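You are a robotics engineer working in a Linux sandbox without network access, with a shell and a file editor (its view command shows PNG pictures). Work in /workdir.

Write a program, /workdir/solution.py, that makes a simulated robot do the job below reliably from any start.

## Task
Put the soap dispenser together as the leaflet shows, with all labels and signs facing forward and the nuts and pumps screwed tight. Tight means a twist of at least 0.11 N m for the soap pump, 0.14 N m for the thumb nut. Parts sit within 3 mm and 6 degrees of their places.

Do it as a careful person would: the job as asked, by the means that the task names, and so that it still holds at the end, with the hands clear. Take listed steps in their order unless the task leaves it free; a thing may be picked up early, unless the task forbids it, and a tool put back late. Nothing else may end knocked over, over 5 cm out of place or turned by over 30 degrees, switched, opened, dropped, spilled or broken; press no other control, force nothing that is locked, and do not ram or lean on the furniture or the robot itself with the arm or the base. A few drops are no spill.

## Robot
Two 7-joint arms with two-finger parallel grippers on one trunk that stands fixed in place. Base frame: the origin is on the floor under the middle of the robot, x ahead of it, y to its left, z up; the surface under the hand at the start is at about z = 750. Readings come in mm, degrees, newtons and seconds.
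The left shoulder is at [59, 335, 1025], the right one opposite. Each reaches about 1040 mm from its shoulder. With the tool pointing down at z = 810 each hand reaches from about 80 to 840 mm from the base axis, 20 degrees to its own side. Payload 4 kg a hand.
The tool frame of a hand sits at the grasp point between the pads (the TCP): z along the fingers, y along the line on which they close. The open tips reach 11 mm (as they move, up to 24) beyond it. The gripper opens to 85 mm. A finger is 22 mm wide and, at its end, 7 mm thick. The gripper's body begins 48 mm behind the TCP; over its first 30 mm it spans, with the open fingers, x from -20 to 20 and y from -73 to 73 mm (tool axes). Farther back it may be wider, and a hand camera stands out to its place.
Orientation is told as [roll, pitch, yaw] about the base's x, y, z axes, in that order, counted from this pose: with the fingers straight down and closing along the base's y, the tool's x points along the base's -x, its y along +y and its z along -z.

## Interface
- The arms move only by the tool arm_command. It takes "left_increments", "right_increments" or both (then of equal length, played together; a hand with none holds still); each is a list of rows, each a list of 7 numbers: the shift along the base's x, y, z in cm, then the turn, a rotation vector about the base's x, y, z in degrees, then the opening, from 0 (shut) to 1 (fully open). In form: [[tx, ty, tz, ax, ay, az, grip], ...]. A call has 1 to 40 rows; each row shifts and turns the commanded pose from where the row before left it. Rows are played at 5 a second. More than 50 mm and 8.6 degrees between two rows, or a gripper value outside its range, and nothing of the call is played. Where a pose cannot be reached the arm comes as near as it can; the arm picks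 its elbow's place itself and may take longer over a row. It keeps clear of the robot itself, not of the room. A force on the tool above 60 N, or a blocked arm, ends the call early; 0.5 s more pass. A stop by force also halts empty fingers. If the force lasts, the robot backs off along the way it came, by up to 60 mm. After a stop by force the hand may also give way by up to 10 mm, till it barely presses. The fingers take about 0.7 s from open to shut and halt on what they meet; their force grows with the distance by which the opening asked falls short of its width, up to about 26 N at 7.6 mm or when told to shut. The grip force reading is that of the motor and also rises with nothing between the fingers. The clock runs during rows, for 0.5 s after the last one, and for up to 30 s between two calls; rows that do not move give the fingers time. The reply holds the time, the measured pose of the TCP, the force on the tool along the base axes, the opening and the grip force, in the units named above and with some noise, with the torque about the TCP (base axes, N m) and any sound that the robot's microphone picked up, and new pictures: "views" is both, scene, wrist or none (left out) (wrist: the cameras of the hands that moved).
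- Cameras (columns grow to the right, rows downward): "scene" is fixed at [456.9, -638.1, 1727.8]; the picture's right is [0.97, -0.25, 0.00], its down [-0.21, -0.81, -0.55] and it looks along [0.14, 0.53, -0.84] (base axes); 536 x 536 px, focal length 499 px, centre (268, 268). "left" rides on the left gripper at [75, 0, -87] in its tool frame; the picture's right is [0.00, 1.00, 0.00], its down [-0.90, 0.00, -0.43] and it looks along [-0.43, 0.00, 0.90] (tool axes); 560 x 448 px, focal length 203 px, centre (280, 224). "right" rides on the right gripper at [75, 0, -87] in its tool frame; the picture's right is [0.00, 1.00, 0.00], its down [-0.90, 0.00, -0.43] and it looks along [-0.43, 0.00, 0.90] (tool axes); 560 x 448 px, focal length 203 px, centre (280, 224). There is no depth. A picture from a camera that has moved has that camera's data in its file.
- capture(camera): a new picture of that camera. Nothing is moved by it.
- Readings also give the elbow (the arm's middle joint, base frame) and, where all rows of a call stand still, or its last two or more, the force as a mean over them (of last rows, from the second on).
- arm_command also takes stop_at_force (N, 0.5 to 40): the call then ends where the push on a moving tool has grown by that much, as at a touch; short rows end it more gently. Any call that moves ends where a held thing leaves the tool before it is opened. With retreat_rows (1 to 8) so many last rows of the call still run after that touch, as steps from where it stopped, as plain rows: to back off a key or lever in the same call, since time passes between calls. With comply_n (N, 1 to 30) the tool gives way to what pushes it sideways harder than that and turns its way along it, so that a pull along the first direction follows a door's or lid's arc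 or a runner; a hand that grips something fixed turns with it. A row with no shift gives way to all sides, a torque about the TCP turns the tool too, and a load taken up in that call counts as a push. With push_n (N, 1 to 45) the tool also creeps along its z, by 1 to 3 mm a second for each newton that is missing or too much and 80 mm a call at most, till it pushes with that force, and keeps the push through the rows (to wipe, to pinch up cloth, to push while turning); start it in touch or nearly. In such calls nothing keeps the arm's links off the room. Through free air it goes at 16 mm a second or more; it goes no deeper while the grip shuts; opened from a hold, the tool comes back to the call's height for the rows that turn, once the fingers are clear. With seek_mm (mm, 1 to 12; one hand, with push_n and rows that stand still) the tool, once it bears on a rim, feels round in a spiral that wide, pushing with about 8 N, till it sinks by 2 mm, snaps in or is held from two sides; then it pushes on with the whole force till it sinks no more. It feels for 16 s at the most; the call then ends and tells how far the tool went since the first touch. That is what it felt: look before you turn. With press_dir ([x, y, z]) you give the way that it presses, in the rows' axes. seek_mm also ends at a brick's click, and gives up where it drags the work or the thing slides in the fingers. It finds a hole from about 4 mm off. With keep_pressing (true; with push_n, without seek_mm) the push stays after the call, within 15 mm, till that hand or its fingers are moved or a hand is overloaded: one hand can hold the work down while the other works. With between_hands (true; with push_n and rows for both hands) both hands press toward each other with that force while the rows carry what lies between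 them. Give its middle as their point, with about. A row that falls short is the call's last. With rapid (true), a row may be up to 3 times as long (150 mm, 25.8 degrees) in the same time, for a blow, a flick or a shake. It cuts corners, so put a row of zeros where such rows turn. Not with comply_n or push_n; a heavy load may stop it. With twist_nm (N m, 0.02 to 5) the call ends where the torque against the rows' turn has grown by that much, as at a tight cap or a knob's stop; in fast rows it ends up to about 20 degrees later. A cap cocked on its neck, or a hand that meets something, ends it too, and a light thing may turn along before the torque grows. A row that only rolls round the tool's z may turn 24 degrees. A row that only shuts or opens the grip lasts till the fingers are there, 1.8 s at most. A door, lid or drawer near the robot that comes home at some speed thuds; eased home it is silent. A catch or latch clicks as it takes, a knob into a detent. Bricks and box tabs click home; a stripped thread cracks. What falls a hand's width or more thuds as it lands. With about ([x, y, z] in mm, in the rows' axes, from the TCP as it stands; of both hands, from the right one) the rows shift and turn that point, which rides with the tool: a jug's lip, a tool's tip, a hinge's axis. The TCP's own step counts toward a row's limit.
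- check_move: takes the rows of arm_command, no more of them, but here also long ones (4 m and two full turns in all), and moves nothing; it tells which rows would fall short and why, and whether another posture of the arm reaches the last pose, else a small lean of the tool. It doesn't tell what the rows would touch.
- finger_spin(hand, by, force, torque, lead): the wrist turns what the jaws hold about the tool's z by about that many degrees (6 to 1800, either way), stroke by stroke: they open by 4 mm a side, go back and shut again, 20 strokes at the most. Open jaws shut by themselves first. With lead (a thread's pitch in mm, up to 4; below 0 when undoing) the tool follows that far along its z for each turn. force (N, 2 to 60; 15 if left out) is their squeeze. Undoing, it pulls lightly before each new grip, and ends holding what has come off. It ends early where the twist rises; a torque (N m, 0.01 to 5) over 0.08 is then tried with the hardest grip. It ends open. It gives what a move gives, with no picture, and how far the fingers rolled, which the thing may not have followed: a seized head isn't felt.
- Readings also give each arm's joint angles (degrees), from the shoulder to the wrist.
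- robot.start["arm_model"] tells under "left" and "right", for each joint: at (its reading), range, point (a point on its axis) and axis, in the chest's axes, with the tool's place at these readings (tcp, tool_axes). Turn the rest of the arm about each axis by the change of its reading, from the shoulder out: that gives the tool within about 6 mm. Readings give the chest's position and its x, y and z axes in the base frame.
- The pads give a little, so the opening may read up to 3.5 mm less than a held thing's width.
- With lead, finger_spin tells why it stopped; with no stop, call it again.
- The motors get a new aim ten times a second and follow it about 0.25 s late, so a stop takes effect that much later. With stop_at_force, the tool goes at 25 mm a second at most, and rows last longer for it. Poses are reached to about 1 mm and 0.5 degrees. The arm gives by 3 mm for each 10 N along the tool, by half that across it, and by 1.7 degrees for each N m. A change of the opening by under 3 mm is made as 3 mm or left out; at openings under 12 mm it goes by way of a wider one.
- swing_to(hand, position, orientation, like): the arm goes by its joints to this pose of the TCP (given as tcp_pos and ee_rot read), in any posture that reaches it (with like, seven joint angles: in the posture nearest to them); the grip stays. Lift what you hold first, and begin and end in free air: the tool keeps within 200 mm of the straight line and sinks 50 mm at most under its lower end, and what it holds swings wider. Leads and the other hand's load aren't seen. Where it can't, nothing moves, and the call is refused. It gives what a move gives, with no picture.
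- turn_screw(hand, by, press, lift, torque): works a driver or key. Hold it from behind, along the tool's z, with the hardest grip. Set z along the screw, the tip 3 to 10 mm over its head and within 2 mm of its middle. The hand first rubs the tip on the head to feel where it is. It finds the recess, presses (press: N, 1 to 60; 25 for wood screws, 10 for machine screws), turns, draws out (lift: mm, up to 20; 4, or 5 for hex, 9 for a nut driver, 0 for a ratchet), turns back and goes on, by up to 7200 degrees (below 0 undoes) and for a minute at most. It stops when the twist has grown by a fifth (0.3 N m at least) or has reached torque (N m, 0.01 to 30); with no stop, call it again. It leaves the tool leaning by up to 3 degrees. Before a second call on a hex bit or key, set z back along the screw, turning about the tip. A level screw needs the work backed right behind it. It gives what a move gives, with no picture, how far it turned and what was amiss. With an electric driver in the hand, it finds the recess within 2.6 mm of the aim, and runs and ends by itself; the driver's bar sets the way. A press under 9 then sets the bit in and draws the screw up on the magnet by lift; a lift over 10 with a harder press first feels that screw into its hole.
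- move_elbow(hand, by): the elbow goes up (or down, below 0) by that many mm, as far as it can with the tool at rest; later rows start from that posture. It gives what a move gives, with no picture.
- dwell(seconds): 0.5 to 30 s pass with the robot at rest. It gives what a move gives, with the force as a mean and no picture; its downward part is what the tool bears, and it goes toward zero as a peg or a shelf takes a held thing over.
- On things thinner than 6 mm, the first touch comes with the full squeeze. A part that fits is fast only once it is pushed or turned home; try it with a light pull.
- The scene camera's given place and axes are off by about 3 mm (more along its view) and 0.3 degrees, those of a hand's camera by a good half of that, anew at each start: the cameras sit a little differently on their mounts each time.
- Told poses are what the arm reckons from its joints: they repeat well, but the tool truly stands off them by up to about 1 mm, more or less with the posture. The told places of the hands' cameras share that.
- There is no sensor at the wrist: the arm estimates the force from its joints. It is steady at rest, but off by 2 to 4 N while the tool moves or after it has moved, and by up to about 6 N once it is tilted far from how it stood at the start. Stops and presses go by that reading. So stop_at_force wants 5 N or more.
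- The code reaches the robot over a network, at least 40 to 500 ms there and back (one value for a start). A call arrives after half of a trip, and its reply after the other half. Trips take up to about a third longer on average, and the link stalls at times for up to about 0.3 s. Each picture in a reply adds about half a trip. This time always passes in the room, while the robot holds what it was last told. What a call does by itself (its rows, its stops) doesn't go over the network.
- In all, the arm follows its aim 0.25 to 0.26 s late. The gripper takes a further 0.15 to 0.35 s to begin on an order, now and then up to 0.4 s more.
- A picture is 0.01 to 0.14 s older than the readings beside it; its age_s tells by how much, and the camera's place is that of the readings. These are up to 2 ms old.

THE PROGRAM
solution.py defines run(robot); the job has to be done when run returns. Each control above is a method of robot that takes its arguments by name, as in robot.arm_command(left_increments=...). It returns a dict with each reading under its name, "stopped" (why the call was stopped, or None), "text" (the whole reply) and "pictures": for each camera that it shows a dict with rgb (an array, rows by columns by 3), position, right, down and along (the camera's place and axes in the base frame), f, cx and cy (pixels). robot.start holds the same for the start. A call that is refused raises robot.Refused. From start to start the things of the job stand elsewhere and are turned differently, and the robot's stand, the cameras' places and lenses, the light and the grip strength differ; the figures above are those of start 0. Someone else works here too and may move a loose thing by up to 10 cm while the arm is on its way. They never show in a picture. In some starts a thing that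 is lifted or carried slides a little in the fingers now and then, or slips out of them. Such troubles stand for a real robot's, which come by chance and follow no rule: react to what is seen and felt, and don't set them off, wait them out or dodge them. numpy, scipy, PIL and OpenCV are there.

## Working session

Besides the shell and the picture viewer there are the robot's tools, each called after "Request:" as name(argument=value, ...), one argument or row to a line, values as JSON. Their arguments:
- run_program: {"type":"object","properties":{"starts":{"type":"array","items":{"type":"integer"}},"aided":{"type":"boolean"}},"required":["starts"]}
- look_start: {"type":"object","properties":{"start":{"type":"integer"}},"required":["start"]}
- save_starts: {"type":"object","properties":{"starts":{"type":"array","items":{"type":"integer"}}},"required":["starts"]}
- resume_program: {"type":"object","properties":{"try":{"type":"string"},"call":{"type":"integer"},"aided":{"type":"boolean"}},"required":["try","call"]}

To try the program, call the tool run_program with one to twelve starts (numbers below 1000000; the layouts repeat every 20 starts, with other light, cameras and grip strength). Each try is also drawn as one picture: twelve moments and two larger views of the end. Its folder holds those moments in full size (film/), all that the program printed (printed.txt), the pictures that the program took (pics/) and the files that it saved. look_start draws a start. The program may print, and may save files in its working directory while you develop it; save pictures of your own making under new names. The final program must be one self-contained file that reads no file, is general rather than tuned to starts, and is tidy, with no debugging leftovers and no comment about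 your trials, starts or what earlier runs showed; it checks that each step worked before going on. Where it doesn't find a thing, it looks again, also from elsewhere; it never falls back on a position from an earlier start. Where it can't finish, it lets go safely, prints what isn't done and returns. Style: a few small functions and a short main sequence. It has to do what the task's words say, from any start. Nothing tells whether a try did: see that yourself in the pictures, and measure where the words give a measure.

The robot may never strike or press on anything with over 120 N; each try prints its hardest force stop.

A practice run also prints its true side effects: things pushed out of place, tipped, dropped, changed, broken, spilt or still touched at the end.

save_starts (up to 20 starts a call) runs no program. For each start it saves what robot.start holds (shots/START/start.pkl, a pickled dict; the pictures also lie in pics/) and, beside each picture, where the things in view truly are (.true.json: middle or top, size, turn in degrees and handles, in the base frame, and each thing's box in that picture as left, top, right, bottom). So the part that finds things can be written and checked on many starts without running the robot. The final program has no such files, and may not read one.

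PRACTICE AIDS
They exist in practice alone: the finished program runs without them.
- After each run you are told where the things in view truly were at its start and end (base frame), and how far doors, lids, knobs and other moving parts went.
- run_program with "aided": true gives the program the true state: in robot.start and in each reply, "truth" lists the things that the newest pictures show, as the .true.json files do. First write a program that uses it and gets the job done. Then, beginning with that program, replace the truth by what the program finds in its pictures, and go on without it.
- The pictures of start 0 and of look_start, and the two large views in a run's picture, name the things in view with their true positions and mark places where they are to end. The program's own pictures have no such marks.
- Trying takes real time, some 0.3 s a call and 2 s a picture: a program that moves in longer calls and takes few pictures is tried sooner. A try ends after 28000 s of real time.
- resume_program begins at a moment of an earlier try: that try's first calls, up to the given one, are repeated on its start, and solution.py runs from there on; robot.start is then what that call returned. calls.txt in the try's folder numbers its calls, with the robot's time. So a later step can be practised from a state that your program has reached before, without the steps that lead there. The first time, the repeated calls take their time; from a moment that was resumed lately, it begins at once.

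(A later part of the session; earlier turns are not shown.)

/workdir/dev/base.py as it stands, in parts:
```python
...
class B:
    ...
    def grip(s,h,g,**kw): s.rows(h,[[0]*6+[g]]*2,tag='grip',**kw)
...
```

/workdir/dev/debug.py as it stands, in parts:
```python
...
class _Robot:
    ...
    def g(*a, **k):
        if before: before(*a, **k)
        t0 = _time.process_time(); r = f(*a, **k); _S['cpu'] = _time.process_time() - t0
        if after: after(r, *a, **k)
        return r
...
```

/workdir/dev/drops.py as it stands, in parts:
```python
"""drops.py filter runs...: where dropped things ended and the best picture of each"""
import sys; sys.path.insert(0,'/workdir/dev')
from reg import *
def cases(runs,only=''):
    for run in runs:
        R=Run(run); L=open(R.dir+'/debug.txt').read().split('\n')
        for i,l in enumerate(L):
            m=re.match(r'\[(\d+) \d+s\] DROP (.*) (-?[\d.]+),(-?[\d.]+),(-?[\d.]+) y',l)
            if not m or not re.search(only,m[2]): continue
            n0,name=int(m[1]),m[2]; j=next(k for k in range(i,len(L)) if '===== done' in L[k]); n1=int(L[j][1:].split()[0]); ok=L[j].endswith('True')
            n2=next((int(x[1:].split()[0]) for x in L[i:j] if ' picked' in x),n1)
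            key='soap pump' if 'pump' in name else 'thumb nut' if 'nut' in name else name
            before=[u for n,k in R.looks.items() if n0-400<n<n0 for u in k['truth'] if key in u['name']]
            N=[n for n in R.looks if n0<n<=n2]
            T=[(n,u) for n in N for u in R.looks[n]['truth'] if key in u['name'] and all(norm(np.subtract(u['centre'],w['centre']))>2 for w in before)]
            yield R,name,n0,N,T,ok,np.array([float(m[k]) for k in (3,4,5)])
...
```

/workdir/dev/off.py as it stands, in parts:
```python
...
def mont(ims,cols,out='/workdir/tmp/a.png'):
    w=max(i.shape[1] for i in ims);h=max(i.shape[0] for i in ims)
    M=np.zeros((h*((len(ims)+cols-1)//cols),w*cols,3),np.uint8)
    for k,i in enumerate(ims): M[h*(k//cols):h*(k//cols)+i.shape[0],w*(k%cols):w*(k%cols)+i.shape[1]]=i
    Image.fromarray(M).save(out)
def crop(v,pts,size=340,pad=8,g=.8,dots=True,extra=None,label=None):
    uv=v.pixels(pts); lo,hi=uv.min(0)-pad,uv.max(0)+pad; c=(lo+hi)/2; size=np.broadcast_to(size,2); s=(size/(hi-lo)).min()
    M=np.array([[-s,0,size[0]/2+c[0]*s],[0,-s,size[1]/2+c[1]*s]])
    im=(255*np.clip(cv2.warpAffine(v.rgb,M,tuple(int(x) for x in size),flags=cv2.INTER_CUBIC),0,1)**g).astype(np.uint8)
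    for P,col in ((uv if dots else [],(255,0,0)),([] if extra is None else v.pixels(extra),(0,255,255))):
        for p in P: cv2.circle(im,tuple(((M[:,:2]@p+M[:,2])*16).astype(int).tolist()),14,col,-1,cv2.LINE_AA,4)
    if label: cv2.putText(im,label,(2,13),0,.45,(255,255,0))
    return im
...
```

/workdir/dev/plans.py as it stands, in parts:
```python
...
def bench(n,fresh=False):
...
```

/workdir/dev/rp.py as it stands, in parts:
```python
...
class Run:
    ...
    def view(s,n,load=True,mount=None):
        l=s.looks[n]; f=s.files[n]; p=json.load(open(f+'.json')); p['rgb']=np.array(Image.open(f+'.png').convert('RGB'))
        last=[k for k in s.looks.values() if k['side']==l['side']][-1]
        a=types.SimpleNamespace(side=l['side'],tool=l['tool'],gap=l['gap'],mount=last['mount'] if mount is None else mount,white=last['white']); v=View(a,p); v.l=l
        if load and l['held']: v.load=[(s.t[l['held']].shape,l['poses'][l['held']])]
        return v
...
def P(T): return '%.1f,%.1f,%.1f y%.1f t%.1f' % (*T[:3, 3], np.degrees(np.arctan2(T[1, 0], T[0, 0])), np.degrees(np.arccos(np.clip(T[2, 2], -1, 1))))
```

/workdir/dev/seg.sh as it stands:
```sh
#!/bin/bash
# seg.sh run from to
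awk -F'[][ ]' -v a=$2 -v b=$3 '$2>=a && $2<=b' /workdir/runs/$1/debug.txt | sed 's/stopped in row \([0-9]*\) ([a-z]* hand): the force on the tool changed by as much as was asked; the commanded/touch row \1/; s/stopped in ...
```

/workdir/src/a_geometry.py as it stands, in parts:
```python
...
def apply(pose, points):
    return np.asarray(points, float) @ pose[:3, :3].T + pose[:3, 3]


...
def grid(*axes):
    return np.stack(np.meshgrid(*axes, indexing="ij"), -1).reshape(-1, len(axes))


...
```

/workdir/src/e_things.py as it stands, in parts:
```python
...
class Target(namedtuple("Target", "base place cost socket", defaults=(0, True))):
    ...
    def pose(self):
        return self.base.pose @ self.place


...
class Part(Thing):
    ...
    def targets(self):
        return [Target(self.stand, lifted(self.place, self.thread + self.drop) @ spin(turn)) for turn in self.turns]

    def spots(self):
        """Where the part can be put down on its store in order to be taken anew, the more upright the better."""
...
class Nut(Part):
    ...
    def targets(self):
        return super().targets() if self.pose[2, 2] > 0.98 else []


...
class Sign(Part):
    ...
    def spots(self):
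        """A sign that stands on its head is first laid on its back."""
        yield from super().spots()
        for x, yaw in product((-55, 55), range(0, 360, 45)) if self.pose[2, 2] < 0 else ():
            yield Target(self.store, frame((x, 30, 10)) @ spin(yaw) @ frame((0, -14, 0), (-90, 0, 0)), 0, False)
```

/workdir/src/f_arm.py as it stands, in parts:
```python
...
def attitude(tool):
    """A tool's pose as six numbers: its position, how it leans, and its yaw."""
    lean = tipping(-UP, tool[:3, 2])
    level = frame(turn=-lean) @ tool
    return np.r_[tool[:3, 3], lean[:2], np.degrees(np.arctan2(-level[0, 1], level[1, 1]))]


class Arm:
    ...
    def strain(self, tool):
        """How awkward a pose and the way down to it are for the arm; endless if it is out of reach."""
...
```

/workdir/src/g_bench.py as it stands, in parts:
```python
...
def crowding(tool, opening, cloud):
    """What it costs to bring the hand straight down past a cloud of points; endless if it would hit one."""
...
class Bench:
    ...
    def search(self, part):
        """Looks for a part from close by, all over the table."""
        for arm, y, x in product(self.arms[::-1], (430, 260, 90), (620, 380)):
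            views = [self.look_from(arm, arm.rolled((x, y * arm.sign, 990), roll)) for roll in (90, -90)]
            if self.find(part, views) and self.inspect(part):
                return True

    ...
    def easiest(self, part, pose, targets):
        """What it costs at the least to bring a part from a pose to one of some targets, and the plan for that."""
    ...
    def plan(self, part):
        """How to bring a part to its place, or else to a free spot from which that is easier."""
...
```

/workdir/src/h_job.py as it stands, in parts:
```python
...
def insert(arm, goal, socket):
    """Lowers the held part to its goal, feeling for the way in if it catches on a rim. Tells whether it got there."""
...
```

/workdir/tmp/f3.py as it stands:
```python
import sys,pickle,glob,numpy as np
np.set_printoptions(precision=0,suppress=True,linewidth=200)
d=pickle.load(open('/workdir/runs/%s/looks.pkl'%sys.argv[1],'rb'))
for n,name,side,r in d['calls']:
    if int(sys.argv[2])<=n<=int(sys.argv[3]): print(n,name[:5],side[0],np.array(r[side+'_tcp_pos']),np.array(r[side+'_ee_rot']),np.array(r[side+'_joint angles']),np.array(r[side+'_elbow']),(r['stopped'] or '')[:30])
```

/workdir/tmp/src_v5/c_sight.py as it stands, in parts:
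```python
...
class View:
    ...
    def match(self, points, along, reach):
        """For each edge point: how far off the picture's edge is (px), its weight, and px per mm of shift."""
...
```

View /workdir/tmp/a.png

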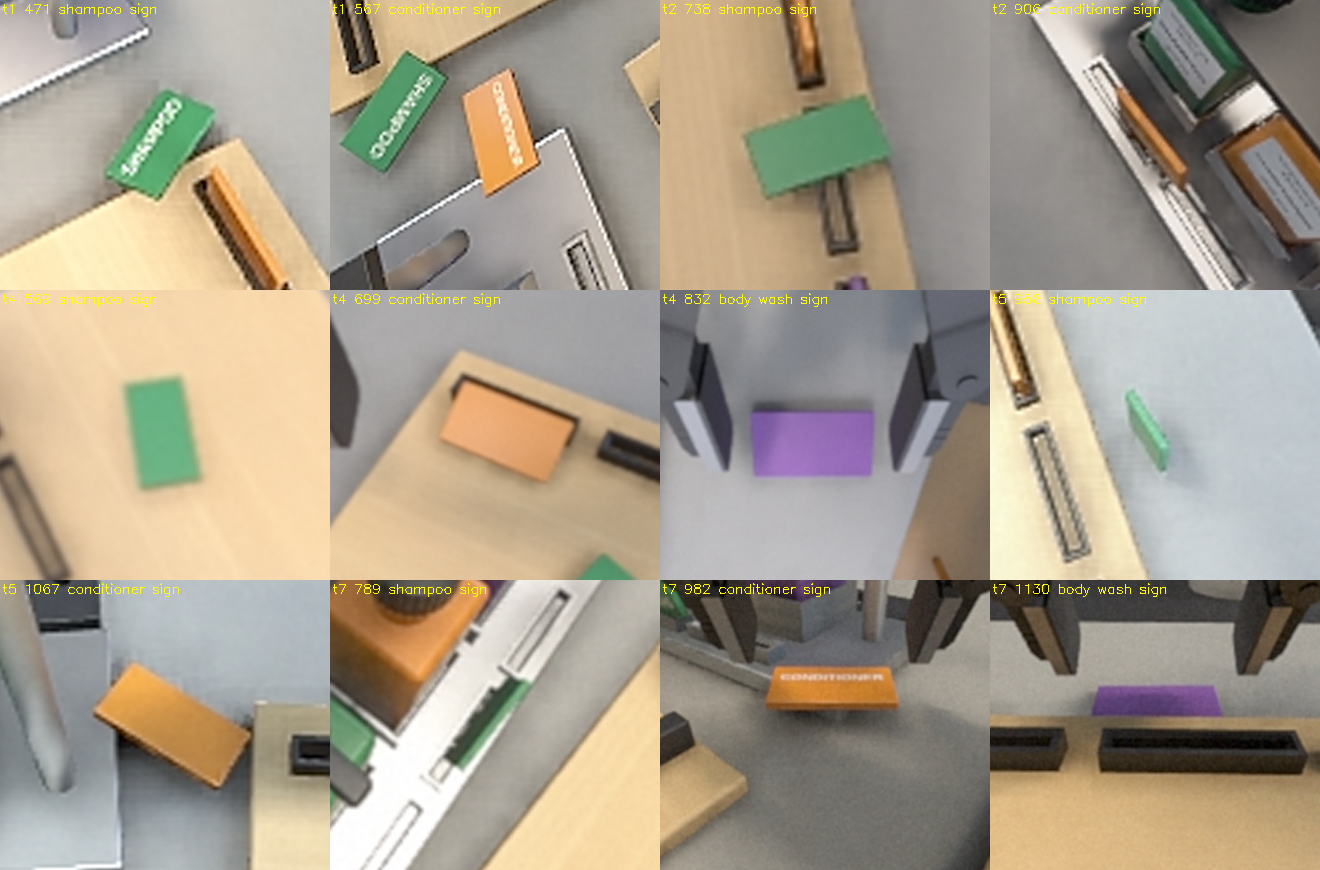

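```bash
cd /workdir && cat > tmp/g1.py <<'E'
import sys; sys.path.insert(0,'/workdir/dev')
from drops import *
for R,name,n0,N,T,ok,at in cases(sys.argv[2:],sys.argv[1]):
    if ok: continue
    L=[l for l in open(R.dir+'/debug.txt') if l[0]=='[' and n0<int(l[1:].split()[0])<=N[-1]+1 and ('find '+name in l or 'TROUBLE' in l)]
    k=next((i for i,l in enumerate(L) if 'TROUBLE' in l and 'slipped' not in l),len(L)-1); F=[l for l in L[:k] if 'find' in l]
    f=lambda l:re.sub(r'.*find '+name+r' |n\d+ | [\d.]+s\n','',l)
    print(R.dir[-1:],n0,f(F[0]),'||',f(F[-1]),'||',L[k].split('TROUBLE')[-1][:16])
E
OMP_NUM_THREADS=1 python3 tmp/g1.py 'sign|pump|nut' 047_start{1,2,3,4,5,7}
```

```text
1 228 6 v True q 0.00/0.78 452.8,-258.1,761.3 y-0.3 t0.0 ERR [-0.2  0.9 -0.7] y-177 T180 || 2 v True q 0.74/0.74 453.2,-258.6,775.7 y-0.9 t180.0 ERR [ 0.2  0.4 -0.3] y-178 T180 ||  the fingers met
1 442 6 v True q 0.00/0.75 428.0,90.5,754.3 y34.0 t90.0 ERR [-0.2 -0.1 -2.7] y-178 T100 || 2 v True q 0.79/0.79 428.7,89.5,754.4 y-147.9 t90.0 ERR [ 0.1 -1.4 -2.6] y0 T100 ||  there is no roo
1 498 6 v False q 0.00/0.41 None  || 2 v False q 0.00/0.00 606.2,-183.9,758.6 y6.8 t90.0 ERR [ 123.9 -242.8   -0.4] y94 T90 ||  it is nowhere t
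2 397 6 v False q 0.17/0.28 None  || 2 v False q 0.08/0.17 515.3,-250.8,873.9 y-92.0 t0.0 ERR [ 1.8 70.5  5.9] y-0 T0 ||  it is nowhere t
2 559 6 v False q 0.17/0.18 None  || 2 v False q 0.30/0.30 None  ||  it is nowhere t
2 717 6 v True q 0.00/0.77 380.5,320.9,766.8 y11.1 t90.0 ERR [ 0.1 -0.8 -1.2] y0 T90 || 10 v True q 0.85/0.85 380.4,321.8,767.9 y10.7 t90.0 ERR [-0.   0.1 -0.1] y-0 T90 ||  there is no roo
2 829 6 v True q 0.00/0.50 751.0,533.7,751.9 y75.2 t90.0 ERR [381.5 485.2 -31.1] y-4 T164 || 2 v False q -0.00/-0.00 751.0,533.7,751.9 y75.2 t90.0 ERR [381.5 485.2 -31.1] y-4 T164 ||  it is nowhere t
3 281 6 v True q 0.20/0.73 514.7,-7.3,765.2 y-90.3 t90.0 ERR [-0.4 -0.1 -0.8] y-72 T91 || 2 v True q 0.75/0.75 514.7,-7.6,766.7 y-89.4 t90.0 ERR [-0.5 -0.3  0.7] y-71 T91 ||  there is no roo
3 323 6 v False q 0.15/0.16 None  || 2 v False q -0.00/0.05 None  ||  it is nowhere t
3 485 6 v True q 0.16/0.68 365.6,-290.9,768.5 y-127.8 t98.0 ERR [-0.9 -0.5  1.3] y7 T97 || 2 v True q 0.69/0.69 364.9,-291.0,768.5 y-125.6 t96.7 ERR [-1.6 -0.5  0.7] y9 T97 ||  there is no roo
4 312 6 v True q 0.17/0.61 502.4,-18.7,773.1 y173.8 t104.6 ERR [-1.6 -1.6 -5.8] y-65 T105 || 6 v True q 0.17/0.61 502.4,-18.7,773.1 y173.8 t104.6 ERR [-1.6 -1.6 -5.8] y-65 T105 || [335 976s]   fin
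4 414 6 v False q 0.28/0.33 None  || 2 v True q 0.21/0.44 358.7,-71.5,763.7 y88.7 t90.0 ERR [  8.3  52.8 -58.3] y-33 T180 ||  there is no roo
4 546 6 v True q 0.00/0.85 485.0,385.3,759.3 y71.3 t90.0 ERR [ 0.2  0.9 -0.7] y-180 T90 || 10 v True q 0.84/0.84 485.1,385.2,760.4 y71.1 t90.0 ERR [0.4 0.7 0.4] y-180 T90 ||  there is no roo
4 659 6 v True q 0.00/0.64 430.1,299.2,758.0 y-89.9 t0.0 ERR [-14.9  -1.8   7. ] y-180 T110 || 10 v True q 0.64/0.64 431.9,301.6,769.5 y89.9 t109.3 ERR [ 0.1  0.6 -0.1] y-0 T110 ||  there is no roo
4 770 6 v True q 0.00/0.80 336.1,309.9,750.9 y12.8 t90.0 ERR [ 0.2  0.2 -1.1] y180 T90 || 1 v True q 0.66/0.66 335.9,310.7,752.6 y12.6 t90.0 ERR [-0.   1.   0.6] y180 T90 || [832 2666s]   fi
5 206 6 v False q 0.00/0.30 None  || 2 v False q 0.00/0.29 485.6,-148.7,876.8 y0.0 t0.0 ERR [  7.6 -33.7 -20.2] y101 T0 ||  it is nowhere t
5 400 6 v False q 0.00/0.26 None  || 2 v False q 0.00/0.31 486.0,-149.2,877.1 y-0.1 t3.9 ERR [  8.  -33.8 -20. ] y101 T0 ||  it is nowhere t
5 610 6 v False q 0.22/0.29 None  || 2 v True q 0.69/0.69 508.6,-322.9,773.7 y-82.1 t90.0 ERR [-14.9  -2.4   2.7] y-92 T90 ||  there is no roo
5 813 6 v False q 0.00/0.16 None  || 2 v False q 0.00/0.17 359.2,271.4,752.0 y18.1 t90.0 ERR [-20.5  -6.9 -24. ] y100 T90 ||  it is nowhere t
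5 989 6 v True q 0.00/0.79 406.8,131.3,756.0 y64.6 t80.4 ERR [ 0.4 -0.2 -0.6] y-179 T98 || 10 v True q 0.74/0.74 406.6,131.0,756.8 y64.2 t82.3 ERR [ 0.3 -0.7 -0.3] y-180 T98 ||  there is no roo
7 346 6 v True q 0.16/0.74 257.1,-442.1,765.0 y127.2 t89.8 ERR [-1.  -0.9 -0.7] y0 T90 || 1 v True q 0.70/0.70 257.9,-441.9,766.5 y126.8 t90.0 ERR [ 4.  -6.5 -4. ] y-0 T90 || [377 1057s]   fi
7 544 6 v False q 0.14/0.33 None  || 2 v False q 0.25/0.25 458.0,-270.1,763.3 y76.7 t90.0 ERR [ 11.  -64.1 -58.7] y70 T180 ||  it is nowhere t
7 716 6 v False q 0.00/0.27 None  || 2 v False q -0.00/-0.00 795.5,-488.1,754.1 y80.3 t90.0 ERR [ 364.3 -438.5  -26.9] y167 T164 ||  it is nowhere t
7 947 6 v True q 0.00/0.78 424.5,68.7,763.3 y129.0 t90.0 ERR [-0.6 -0.5 -0.7] y-1 T90 || 6 v True q 0.00/0.78 424.5,68.7,763.3 y129.0 t90.0 ERR [-0.6 -0.5 -0.7] y-1 T90 || [974 2897s]   fi
7 1068 6 v True q 0.00/0.88 275.7,255.9,750.8 y91.1 t90.0 ERR [-0.3 -0.8 -1.2] y179 T90 || 9 v True q 0.74/0.74 275.9,256.5,751.9 y91.6 t90.0 ERR [-0.1 -0.1 -0.1] y180 T90 || [1120 3323s]   f
```

```bash
cd /workdir && cat > dev/noroom.py <<'E'
"""noroom.py filter runs...: replans where there was no room"""
import sys,time; sys.path.insert(0,'/workdir/dev')
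from reg import *
def stuck(runs,only=''):
    for run in runs:
        R=Run(run); name=None; seen=set()
        for l in open(R.dir+'/debug.txt'):
            if m:=re.match(r'\[\d+ \d+s\] ===== (?!done)(.*)',l): name=m[1]
            if 'no room' in l and name not in seen and re.search(only,name):
                seen.add(name); n=int(l[1:].split()[0]); nx=min(k for k in R.looks if k>n); b=R.bench(nx); t=R.t[name]; t.origin=t.pose
                if t.pose is not None: yield R,b,t,n
if __name__=='__main__':
    for R,b,t,n in stuck(sys.argv[2:],sys.argv[1]):
        cloud=b.cloud(t); free=[(g,crowding(t.pose@g.pose,g.opening,np.r_[cloud,apply(t.pose,t.shape.cloud)])) for g in t.grips]; free=[(g,c) for g,c in free if c<np.inf]
        reach=[(g,c) for g,c in free if min(a.strain(t.pose@g.pose) for a in b.arms)<np.inf]; t0=time.time()
        try: p=b.plan(t); r='%s %s -> %s %s'%(p.arm.side,attitude(t.pose@p.grip.pose)[3:].round(),p.target.base.name,P(p.target.place))+' w%d room %.0f'%(p.grip.width,dict((id(g),c) for g,c in free)[id(p.grip)])
        except Trouble: r='NONE'
        print(R.dir[-2:],n,t.name,P(t.pose),'free',len(free),'reach',len(reach),r,'%.0fs'%(time.time()-t0),flush=True)
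E
OMP_NUM_THREADS=1 python3 dev/noroom.py '' 047_start{1,2,3,4,5,7} 043_start70
```

```text
t1 469 shampoo sign 428.7,89.5,754.4 y-147.9 t90.0 free 0 reach 0 NONE 1s
t2 769 shampoo sign 380.4,321.8,767.9 y10.7 t90.0 free 10 reach 10 NONE 1s
t3 304 shampoo pump 514.7,-7.6,766.8 y-5.0 t90.0 free 4 reach 4 NONE 2s
t3 508 body wash pump 364.9,-291.0,768.6 y-126.5 t96.6 free 9 reach 4 NONE 4s
t4 395 conditioner pump 361.6,-73.3,757.9 y6.4 t90.0 free 0 reach 0 NONE 5s
t4 453 body wash pump 358.8,-71.3,764.0 y174.3 t90.0 free 5 reach 5 NONE 7s
t4 600 shampoo sign 485.1,385.2,760.4 y71.1 t90.0 free 12 reach 10 NONE 0s
t4 711 conditioner sign 431.9,301.6,769.5 y89.9 t109.3 free 9 reach 5 NONE 1s
t4 858 body wash sign 429.7,442.9,785.9 y90.5 t180.0 free 6 reach 2 NONE 1s
t5 187 lock plate 371.0,-48.3,749.3 y99.0 t0.0 free 0 reach 0 NONE 0s
t5 641 shampoo pump 508.6,-322.9,773.8 y9.2 t90.0 free 0 reach 0 NONE 2s
t5 1045 conditioner sign 406.6,131.0,756.8 y64.2 t82.3 free 0 reach 0 NONE 1s
t7 207 lock plate 324.6,-70.5,749.8 y96.1 t0.0 free 0 reach 0 NONE 0s
t7 1178 body wash sign 330.5,198.3,785.8 y90.2 t180.0 free 6 reach 6 NONE 2s
70 446 right thumb nut 514.7,-289.4,760.8 y-124.1 t90.0 free 0 reach 0 NONE 1s
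```

```bash
cd /workdir && cat > tmp/g2.py <<'E'
import sys; sys.path.insert(0,'/workdir/dev')
from noroom import *
for R,b,t,n in stuck(['047_start4'],'shampoo sign|body wash sign'):
    cloud=b.cloud(t); print(n,P(t.pose),t.pose[:3,1].round(1))
    room=lambda g,at:crowding(at@g.pose,g.opening,np.r_[cloud,apply(at,t.shape.cloud)])
    S=list(t.spots()); print('spot costs',np.array([b.easiest(t,s.pose,t.targets())[0] for s in S]))
    for g in t.grips:
        if room(g,t.pose)<np.inf: print(attitude(g.pose)[3:].round(),room(g,t.pose),'%.1f'%b.arms[0].strain(t.pose@g.pose),np.array([room(g,s.pose)+b.arms[0].strain(s.pose@g.pose) for s in S[:14]]).round())
E
OMP_NUM_THREADS=1 python3 tmp/g2.py
```

```text
600 485.1,385.2,760.4 y71.1 t90.0 [-0.  0.  1.]
spot costs [16.5  8.1  inf 10.   inf  8. ]
[-45.   0.  90.] 31.5 0.8 [13. inf 13. inf 11. inf]
[-60.   0.  90.] 31.5 0.3 [inf inf inf inf inf inf]
[-45.   0. -90.] 31.5 4.7 [ 7. inf  7. inf  7. inf]
[-60.   0. -90.] 31.5 4.5 [inf inf inf inf inf inf]
[-45.   0.  90.] 3.5 0.8 [ 8. inf 10. inf  6. inf]
[-60.   0.  90.] 3.5 0.3 [inf inf inf inf inf inf]
[-45.   0. -90.] 3.5 4.7 [ 2. inf  4. inf  2. inf]
[-60.   0. -90.] 3.5 4.5 [inf inf inf inf inf inf]
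[-120.    0.   90.] 3.5 8.1 [inf inf inf inf inf inf]
[-135.    0.   90.] 3.5 inf [inf inf inf inf inf inf]
[-120.    0.  -90.] 3.5 3.3 [inf inf inf inf inf inf]
[-135.    0.  -90.] 3.5 inf [inf inf inf inf inf inf]
858 429.7,442.9,785.9 y90.5 t180.0 [1. 0. 0.]
spot costs [14.2  5.9  inf  5.9  inf  7.9  inf 17.8 16.1 20.2 24.8 20.1 16.5 20.3  inf 20.1 16.  20.5  inf 18.5  inf 17.9]
[-135.    0.   90.] 1.5 0.5 [inf inf inf inf inf inf inf inf inf inf inf inf inf inf]
[120.  -0.  90.] 1.5 inf [inf inf inf inf inf inf 14.  4.  4. 32.  4.  4.  4.  7.]
[135.  -0.  90.] 1.5 inf [inf inf inf inf inf inf  8. inf  4.  7. inf  5.  4.  7.]
[135.  -0. -90.] 1.5 inf [inf inf inf inf inf inf 13.  9.  5.  9. inf  6.  5.  9.]
[-120.    0.  -90.] 3.5 inf [inf inf inf inf inf inf inf inf inf inf inf inf inf inf]
[-135.    0.  -90.] 1.5 6.2 [inf inf inf inf inf inf inf inf inf inf inf inf inf inf]
```

```bash
cd /workdir && dev/seg.sh 047_start7 366 402 175 | grep -v "IN_PLACE\|orient\|find pump board" | head -24; echo; dev/seg.sh 047_start7 970 990 200 | grep "PLAN\|TROUBLE\|>" | head -5;  dev/seg.sh 047_start1 700 760 200 | grep -B3 "TROUBLE" | head -5
```

```text
[367 1027s]  look r 293.2,-486.6,975.2 lean -0,0 yaw 110 roll -36/-47
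[369 1034s]  look r 220.4,-400.2,975.4 lean -0,-0 yaw -31 roll 142/162
[369 1034s]   find conditioner pump 2 v True q 0.66/0.66 n1 257.7,-441.9,766.0 y50.5 t90.0 ERR [-0.6 -0.5  3. ] y-76 T90 0.2s
[369 1034s] PLAN conditioner pump right grip [  0.   14.5  24.5 -45.    0.   90. ] to stand 0.0,16.0,138.0 y0.0 t0.0 rolls 5 -146 0.1s
[372 1042s]  look r 277.6,-427.6,974.4 lean -25,37 yaw -142 roll 46/18
[372 1042s]   find conditioner pump 1 v True q 0.70/0.70 n1 257.9,-441.9,766.5 y126.8 t90.0 ERR [ 4.  -6.5 -4. ] y-0 T90 0.1s
[377 1057s]  look r 277.4,-427.0,822.9 lean -27,36 yaw -143 roll 19/4
[377 1057s]   find conditioner pump 2 v True q 0.64/0.64 n1 257.7,-442.0,766.0 y126.8 t90.0 ERR [ 3.9 -6.6 -4.5] y-0 T90 0.1s
[380 1067s]  picked conditioner pump r 277.2,-427.9,889.7 lean -27,36 yaw -143 roll 22/9 gap 31.7
[383 1073s]  look r 374.7,-65.9,1072.9 lean 4,-45 yaw -175 roll -94/-100 held ERR [ 6.1 -6.7  0.5] y-68 T0
[383 1073s]   find stand 1 v True q 0.77/0.77 n1 408.0,-61.9,750.0 y95.6 t0.0 ERR [2.  1.1 0.5] y-0 T0 0.0s
[386 1078s]  look r 375.9,-65.2,1026.3 lean 5,-45 yaw -174 roll -107/-111 held ERR [ 5.3 -6.8 -0.1] y-67 T0
[386 1078s]   find stand 2 v True q 0.78/0.78 n1 408.2,-62.1,750.0 y95.6 t0.0 ERR [2.2 0.9 0.5] y-0 T0 0.1s
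[386 1078s]  insert goal 376.2,-65.3,912.4 aim err [-0.1 -0.2  0.7] [-0.   0.1  0.2]
[388 1090s]    > r touch row 12 [376.0, -65.0, 911.7] F [-1.4, 1.3, 2.4] [-0.54, 0.17, -0.38] gap 31.7
[388 1090s]  inserted True [-0.2  0.3 -0.7] [ 0.2 -0.4  0.2]
[388 1090s]  let go r 376.0,-65.0,911.7 lean 5,-45 yaw -174 roll -148/-148 0.4,16.0,137.4 y0.2 t0.4
[393 1098s]  look r 420.8,-116.6,974.8 lean 0,-0 yaw 118 roll -101/-101
[395 1106s]  look r 337.0,-41.2,974.7 lean -0,-0 yaw -22 roll 71/103
[395 1106s]   find stand 2 v True q 0.73/0.73 n1 407.6,-63.5,750.0 y95.5 t0.0 ERR [ 1.6 -0.5  0.5] y-0 T0 0.2s
[395 1106s]   find conditioner pump 2 v True q 0.67/0.67 n1 391.8,-64.8,887.8 y91.7 t0.0 ERR [ 5.3 -8.5  0.8] y-72 T0 0.2s
[395 1106s] PLAN conditioner pump right grip [  0.   -0.   25.6   0.    0.  120. ] to stand 0.0,16.0,138.0 y0.0 t0.0 rolls 57 -12 1.2s
[400 1119s]  look r 391.9,-65.1,970.5 lean -0,-0 yaw -76 roll 61/57
[400 1119s]   find conditioner pump 1 v True q 0.70/0.70 n1 391.7,-64.9,887.3 y163.7 t0.0 ERR [-0.2 -1.7  0.3] y-0 T0 0.1s

[974 2897s] PLAN conditioner sign left grip [ -0.  -21.9   2.9 120.   -0.   90. ] to refill board 55.0,44.0,10.0 y180.0 t90.0 rolls 45 15 2.4s
[749 2217s]  look r 403.9,278.4,974.2 lean 1,-60 yaw -179 roll -108/-113 held ERR [ 0.1 -0.4 -0.2] y-0 T0
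[749 2217s]   find refill board 1 v True q 0.80/0.80 n1 502.0,208.3,750.0 y-89.0 t0.0 ERR [0.  0.3 0. ] y-0 T0 0.0s
[751 2221s]    > r  right hand out of reach, approached as far as the arm can: row 9 (row 9: the arm would meet the other arm; short by 5.0 mm and 0.0 degrees) [404.1, 278.3, 939.3] F [0.4, 1.6, 2.9] 
[751 2221s] TROUBLE something is in the way @ look_from<home_in<put<advance<persist<assemble<run
```

```bash
cd /workdir && dev/seg.sh 047_start7 403 440 175 | grep -v "IN_PLACE\|orient\|find " | head -16; echo; dev/seg.sh 047_start7 974 1000 260 | grep "look\|TROUBLE\|>" | head -4
```

```text
[405 1132s]  picked conditioner pump r 391.8,-64.8,1020.3 lean 0,-0 yaw -76 roll 61/58 gap 32.0
[408 1137s]  look r 392.7,-64.5,1073.2 lean -0,-0 yaw -144 roll -4/-10 held ERR [-0.8 -0.9 -0.9] y-0 T0
[411 1142s]  look r 392.2,-63.7,1026.7 lean 0,0 yaw -145 roll -4/-11 held ERR [-0.7 -1.  -0.5] y0 T0
[411 1142s]  insert goal 391.9,-63.8,913.1 aim err [0.4 0.2 0.5] [ 0.1  0.2 -0.2]
[413 1153s]    > r touch row 3  [391.9, -63.8, 934.6] F [-0.2, 0.5, 0.6] [-0.57, 0.03, -0.03] gap 32.0
[413 1153s]  inserted False [-0.   0.  21.5] [-0.1  0.1 -0.1]
[416 1156s]  look r 391.8,-64.0,1073.2 lean -0,-0 yaw -145 roll -4/-10 held ERR [-1.  -1.4  0.1] y-1 T0
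[419 1162s]  look r 391.7,-63.4,1025.6 lean -0,-0 yaw -145 roll -4/-11 held ERR [-1.1 -0.8 -0.5] y-1 T0
[419 1162s]  insert goal 391.7,-63.9,913.1 aim err [ 0.3  0.3 -0.3] [0.1 0.  0. ]
[421 1172s]    > r touch row 3  [391.5, -63.0, 934.3] F [1.0, -0.7, 0.3] [-0.15, 0.12, 0.02] gap 32.0
[421 1172s]  inserted False [-0.2  0.9 21.2] [ 0.1  0.1 -0.1]
[424 1176s]  look r 391.6,-63.9,1073.2 lean -0,-0 yaw -145 roll -4/-10 held ERR [-1.1 -0.5  0.1] y-1 T1
[427 1182s]  look r 390.8,-64.0,1025.9 lean -0,-0 yaw -145 roll -5/-11 held ERR [-0.8 -0.6 -0.2] y-1 T1
[427 1182s]  insert goal 391.9,-63.7,913.1 aim err [-0.  -0.  -0.1] [-0.1 -0.1  0. ]
[429 1192s]    > r touch row 3  [392.0, -64.2, 934.5] F [-0.4, 0.2, 0.6] [-0.41, -0.01, -0.08] gap 32.0
[429 1192s]  inserted False [ 0.1 -0.5 21.4] [ 0.2 -0.1  0.1]

[974 2897s]  look l 380.3,54.6,976.8 lean 0,-0 yaw 23 roll -84/-109
[979 2913s]  look l 444.6,84.8,972.3 lean -19,23 yaw -140 roll 42/55
[982 2923s]  look l 444.1,84.5,800.9 lean -19,23 yaw -140 roll 30/46
[988 2933s]  look l 446.3,214.3,973.2 lean 0,30 yaw 180 roll 6/17 held ERR [-0.9  0.4  0. ] y-0 T90
```

```bash
cd /workdir && dev/seg.sh 047_start7 452 475 175 | grep -v "IN_PLACE\|orient\|find stand" | head -12; python3 tmp/f3.py 047_start7 411 413 | cut -c1-100; python3 - <<'E'
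import sys; sys.path.insert(0,'/workdir/dev')
from reg import *
R=Run('047_start7'); c=np.array([392,-64,900.])
mont([crop(R.view(n),c+70*grid((-1,1),(-1,1),(-.5,.5)),(450,400),0,.8,False,None,str(n)) for n in (395,403,411) if n in R.looks],3)
E
```

```text
[453 1251s]    > r touch row 3  [391.5, -65.3, 934.7] F [-1.0, -0.1, 0.7] [-0.28, -0.08, 0.04] gap 32.0
[453 1251s]  inserted False [ 0.2  0.  21.6] [ 0.2 -0.1 -0. ]
[453 1251s] TROUBLE it does not go in @ put<advance<persist<assemble<run<run<<module>
[456 1263s]    > r touch row 36 [392.3, -64.6, 912.1] F [0.1, 0.3, 0.3] [-0.3, 0.11, 0.03] gap 32.0
[456 1263s]  let go r 392.3,-64.6,912.1 lean -0,-0 yaw -76 roll 56/56 -0.8,14.8,137.0 y68.4 t0.2
[461 1273s]  look r 421.0,-117.2,975.3 lean 0,-0 yaw 118 roll -87/-101
[463 1281s]  look r 337.0,-41.0,975.5 lean 0,-0 yaw -22 roll 101/103
[463 1281s]   find conditioner pump 2 v True q 0.76/0.76 n1 392.1,-65.0,887.8 y163.8 t0.0 ERR [ 0.2 -0.8  0.8] y-0 T0 0.2s
[463 1281s] PLAN conditioner pump left grip [ -0.    0.   25.6  -0.   -0.  -60. ] to stand 0.0,16.0,138.0 y0.0 t0.0 rolls -19 -88 1.4s
[468 1297s]  look l 391.5,-64.9,970.9 lean -0,0 yaw 104 roll -18/-20
[468 1297s]   find conditioner pump 1 v True q 0.67/0.67 n1 391.2,-64.2,887.3 y162.3 t0.0 ERR [-0.5 -0.   0.3] y-2 T0 0.1s
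[470 1299s]  look l 392.0,-64.0,971.1 lean -0,0 yaw 103 roll -20/-21
411 arm_c r [ 392.  -64. 1027.] [  -0.   -0. -145.] [36. 17. -3. 89.  1. 73. -4.] [ 165. -261. 1426.
412 arm_c r [392. -64. 934.] [   0.    0. -145.] [ 38.  22.  -1. 100.   1.  57.  -4.] [ 190. -236. 1
413 arm_c r [392. -64. 935.] [   0.   -0. -145.] [ 38.  23.  -1. 100.   1.  57.  -4.] [ 191. -236. 1
```

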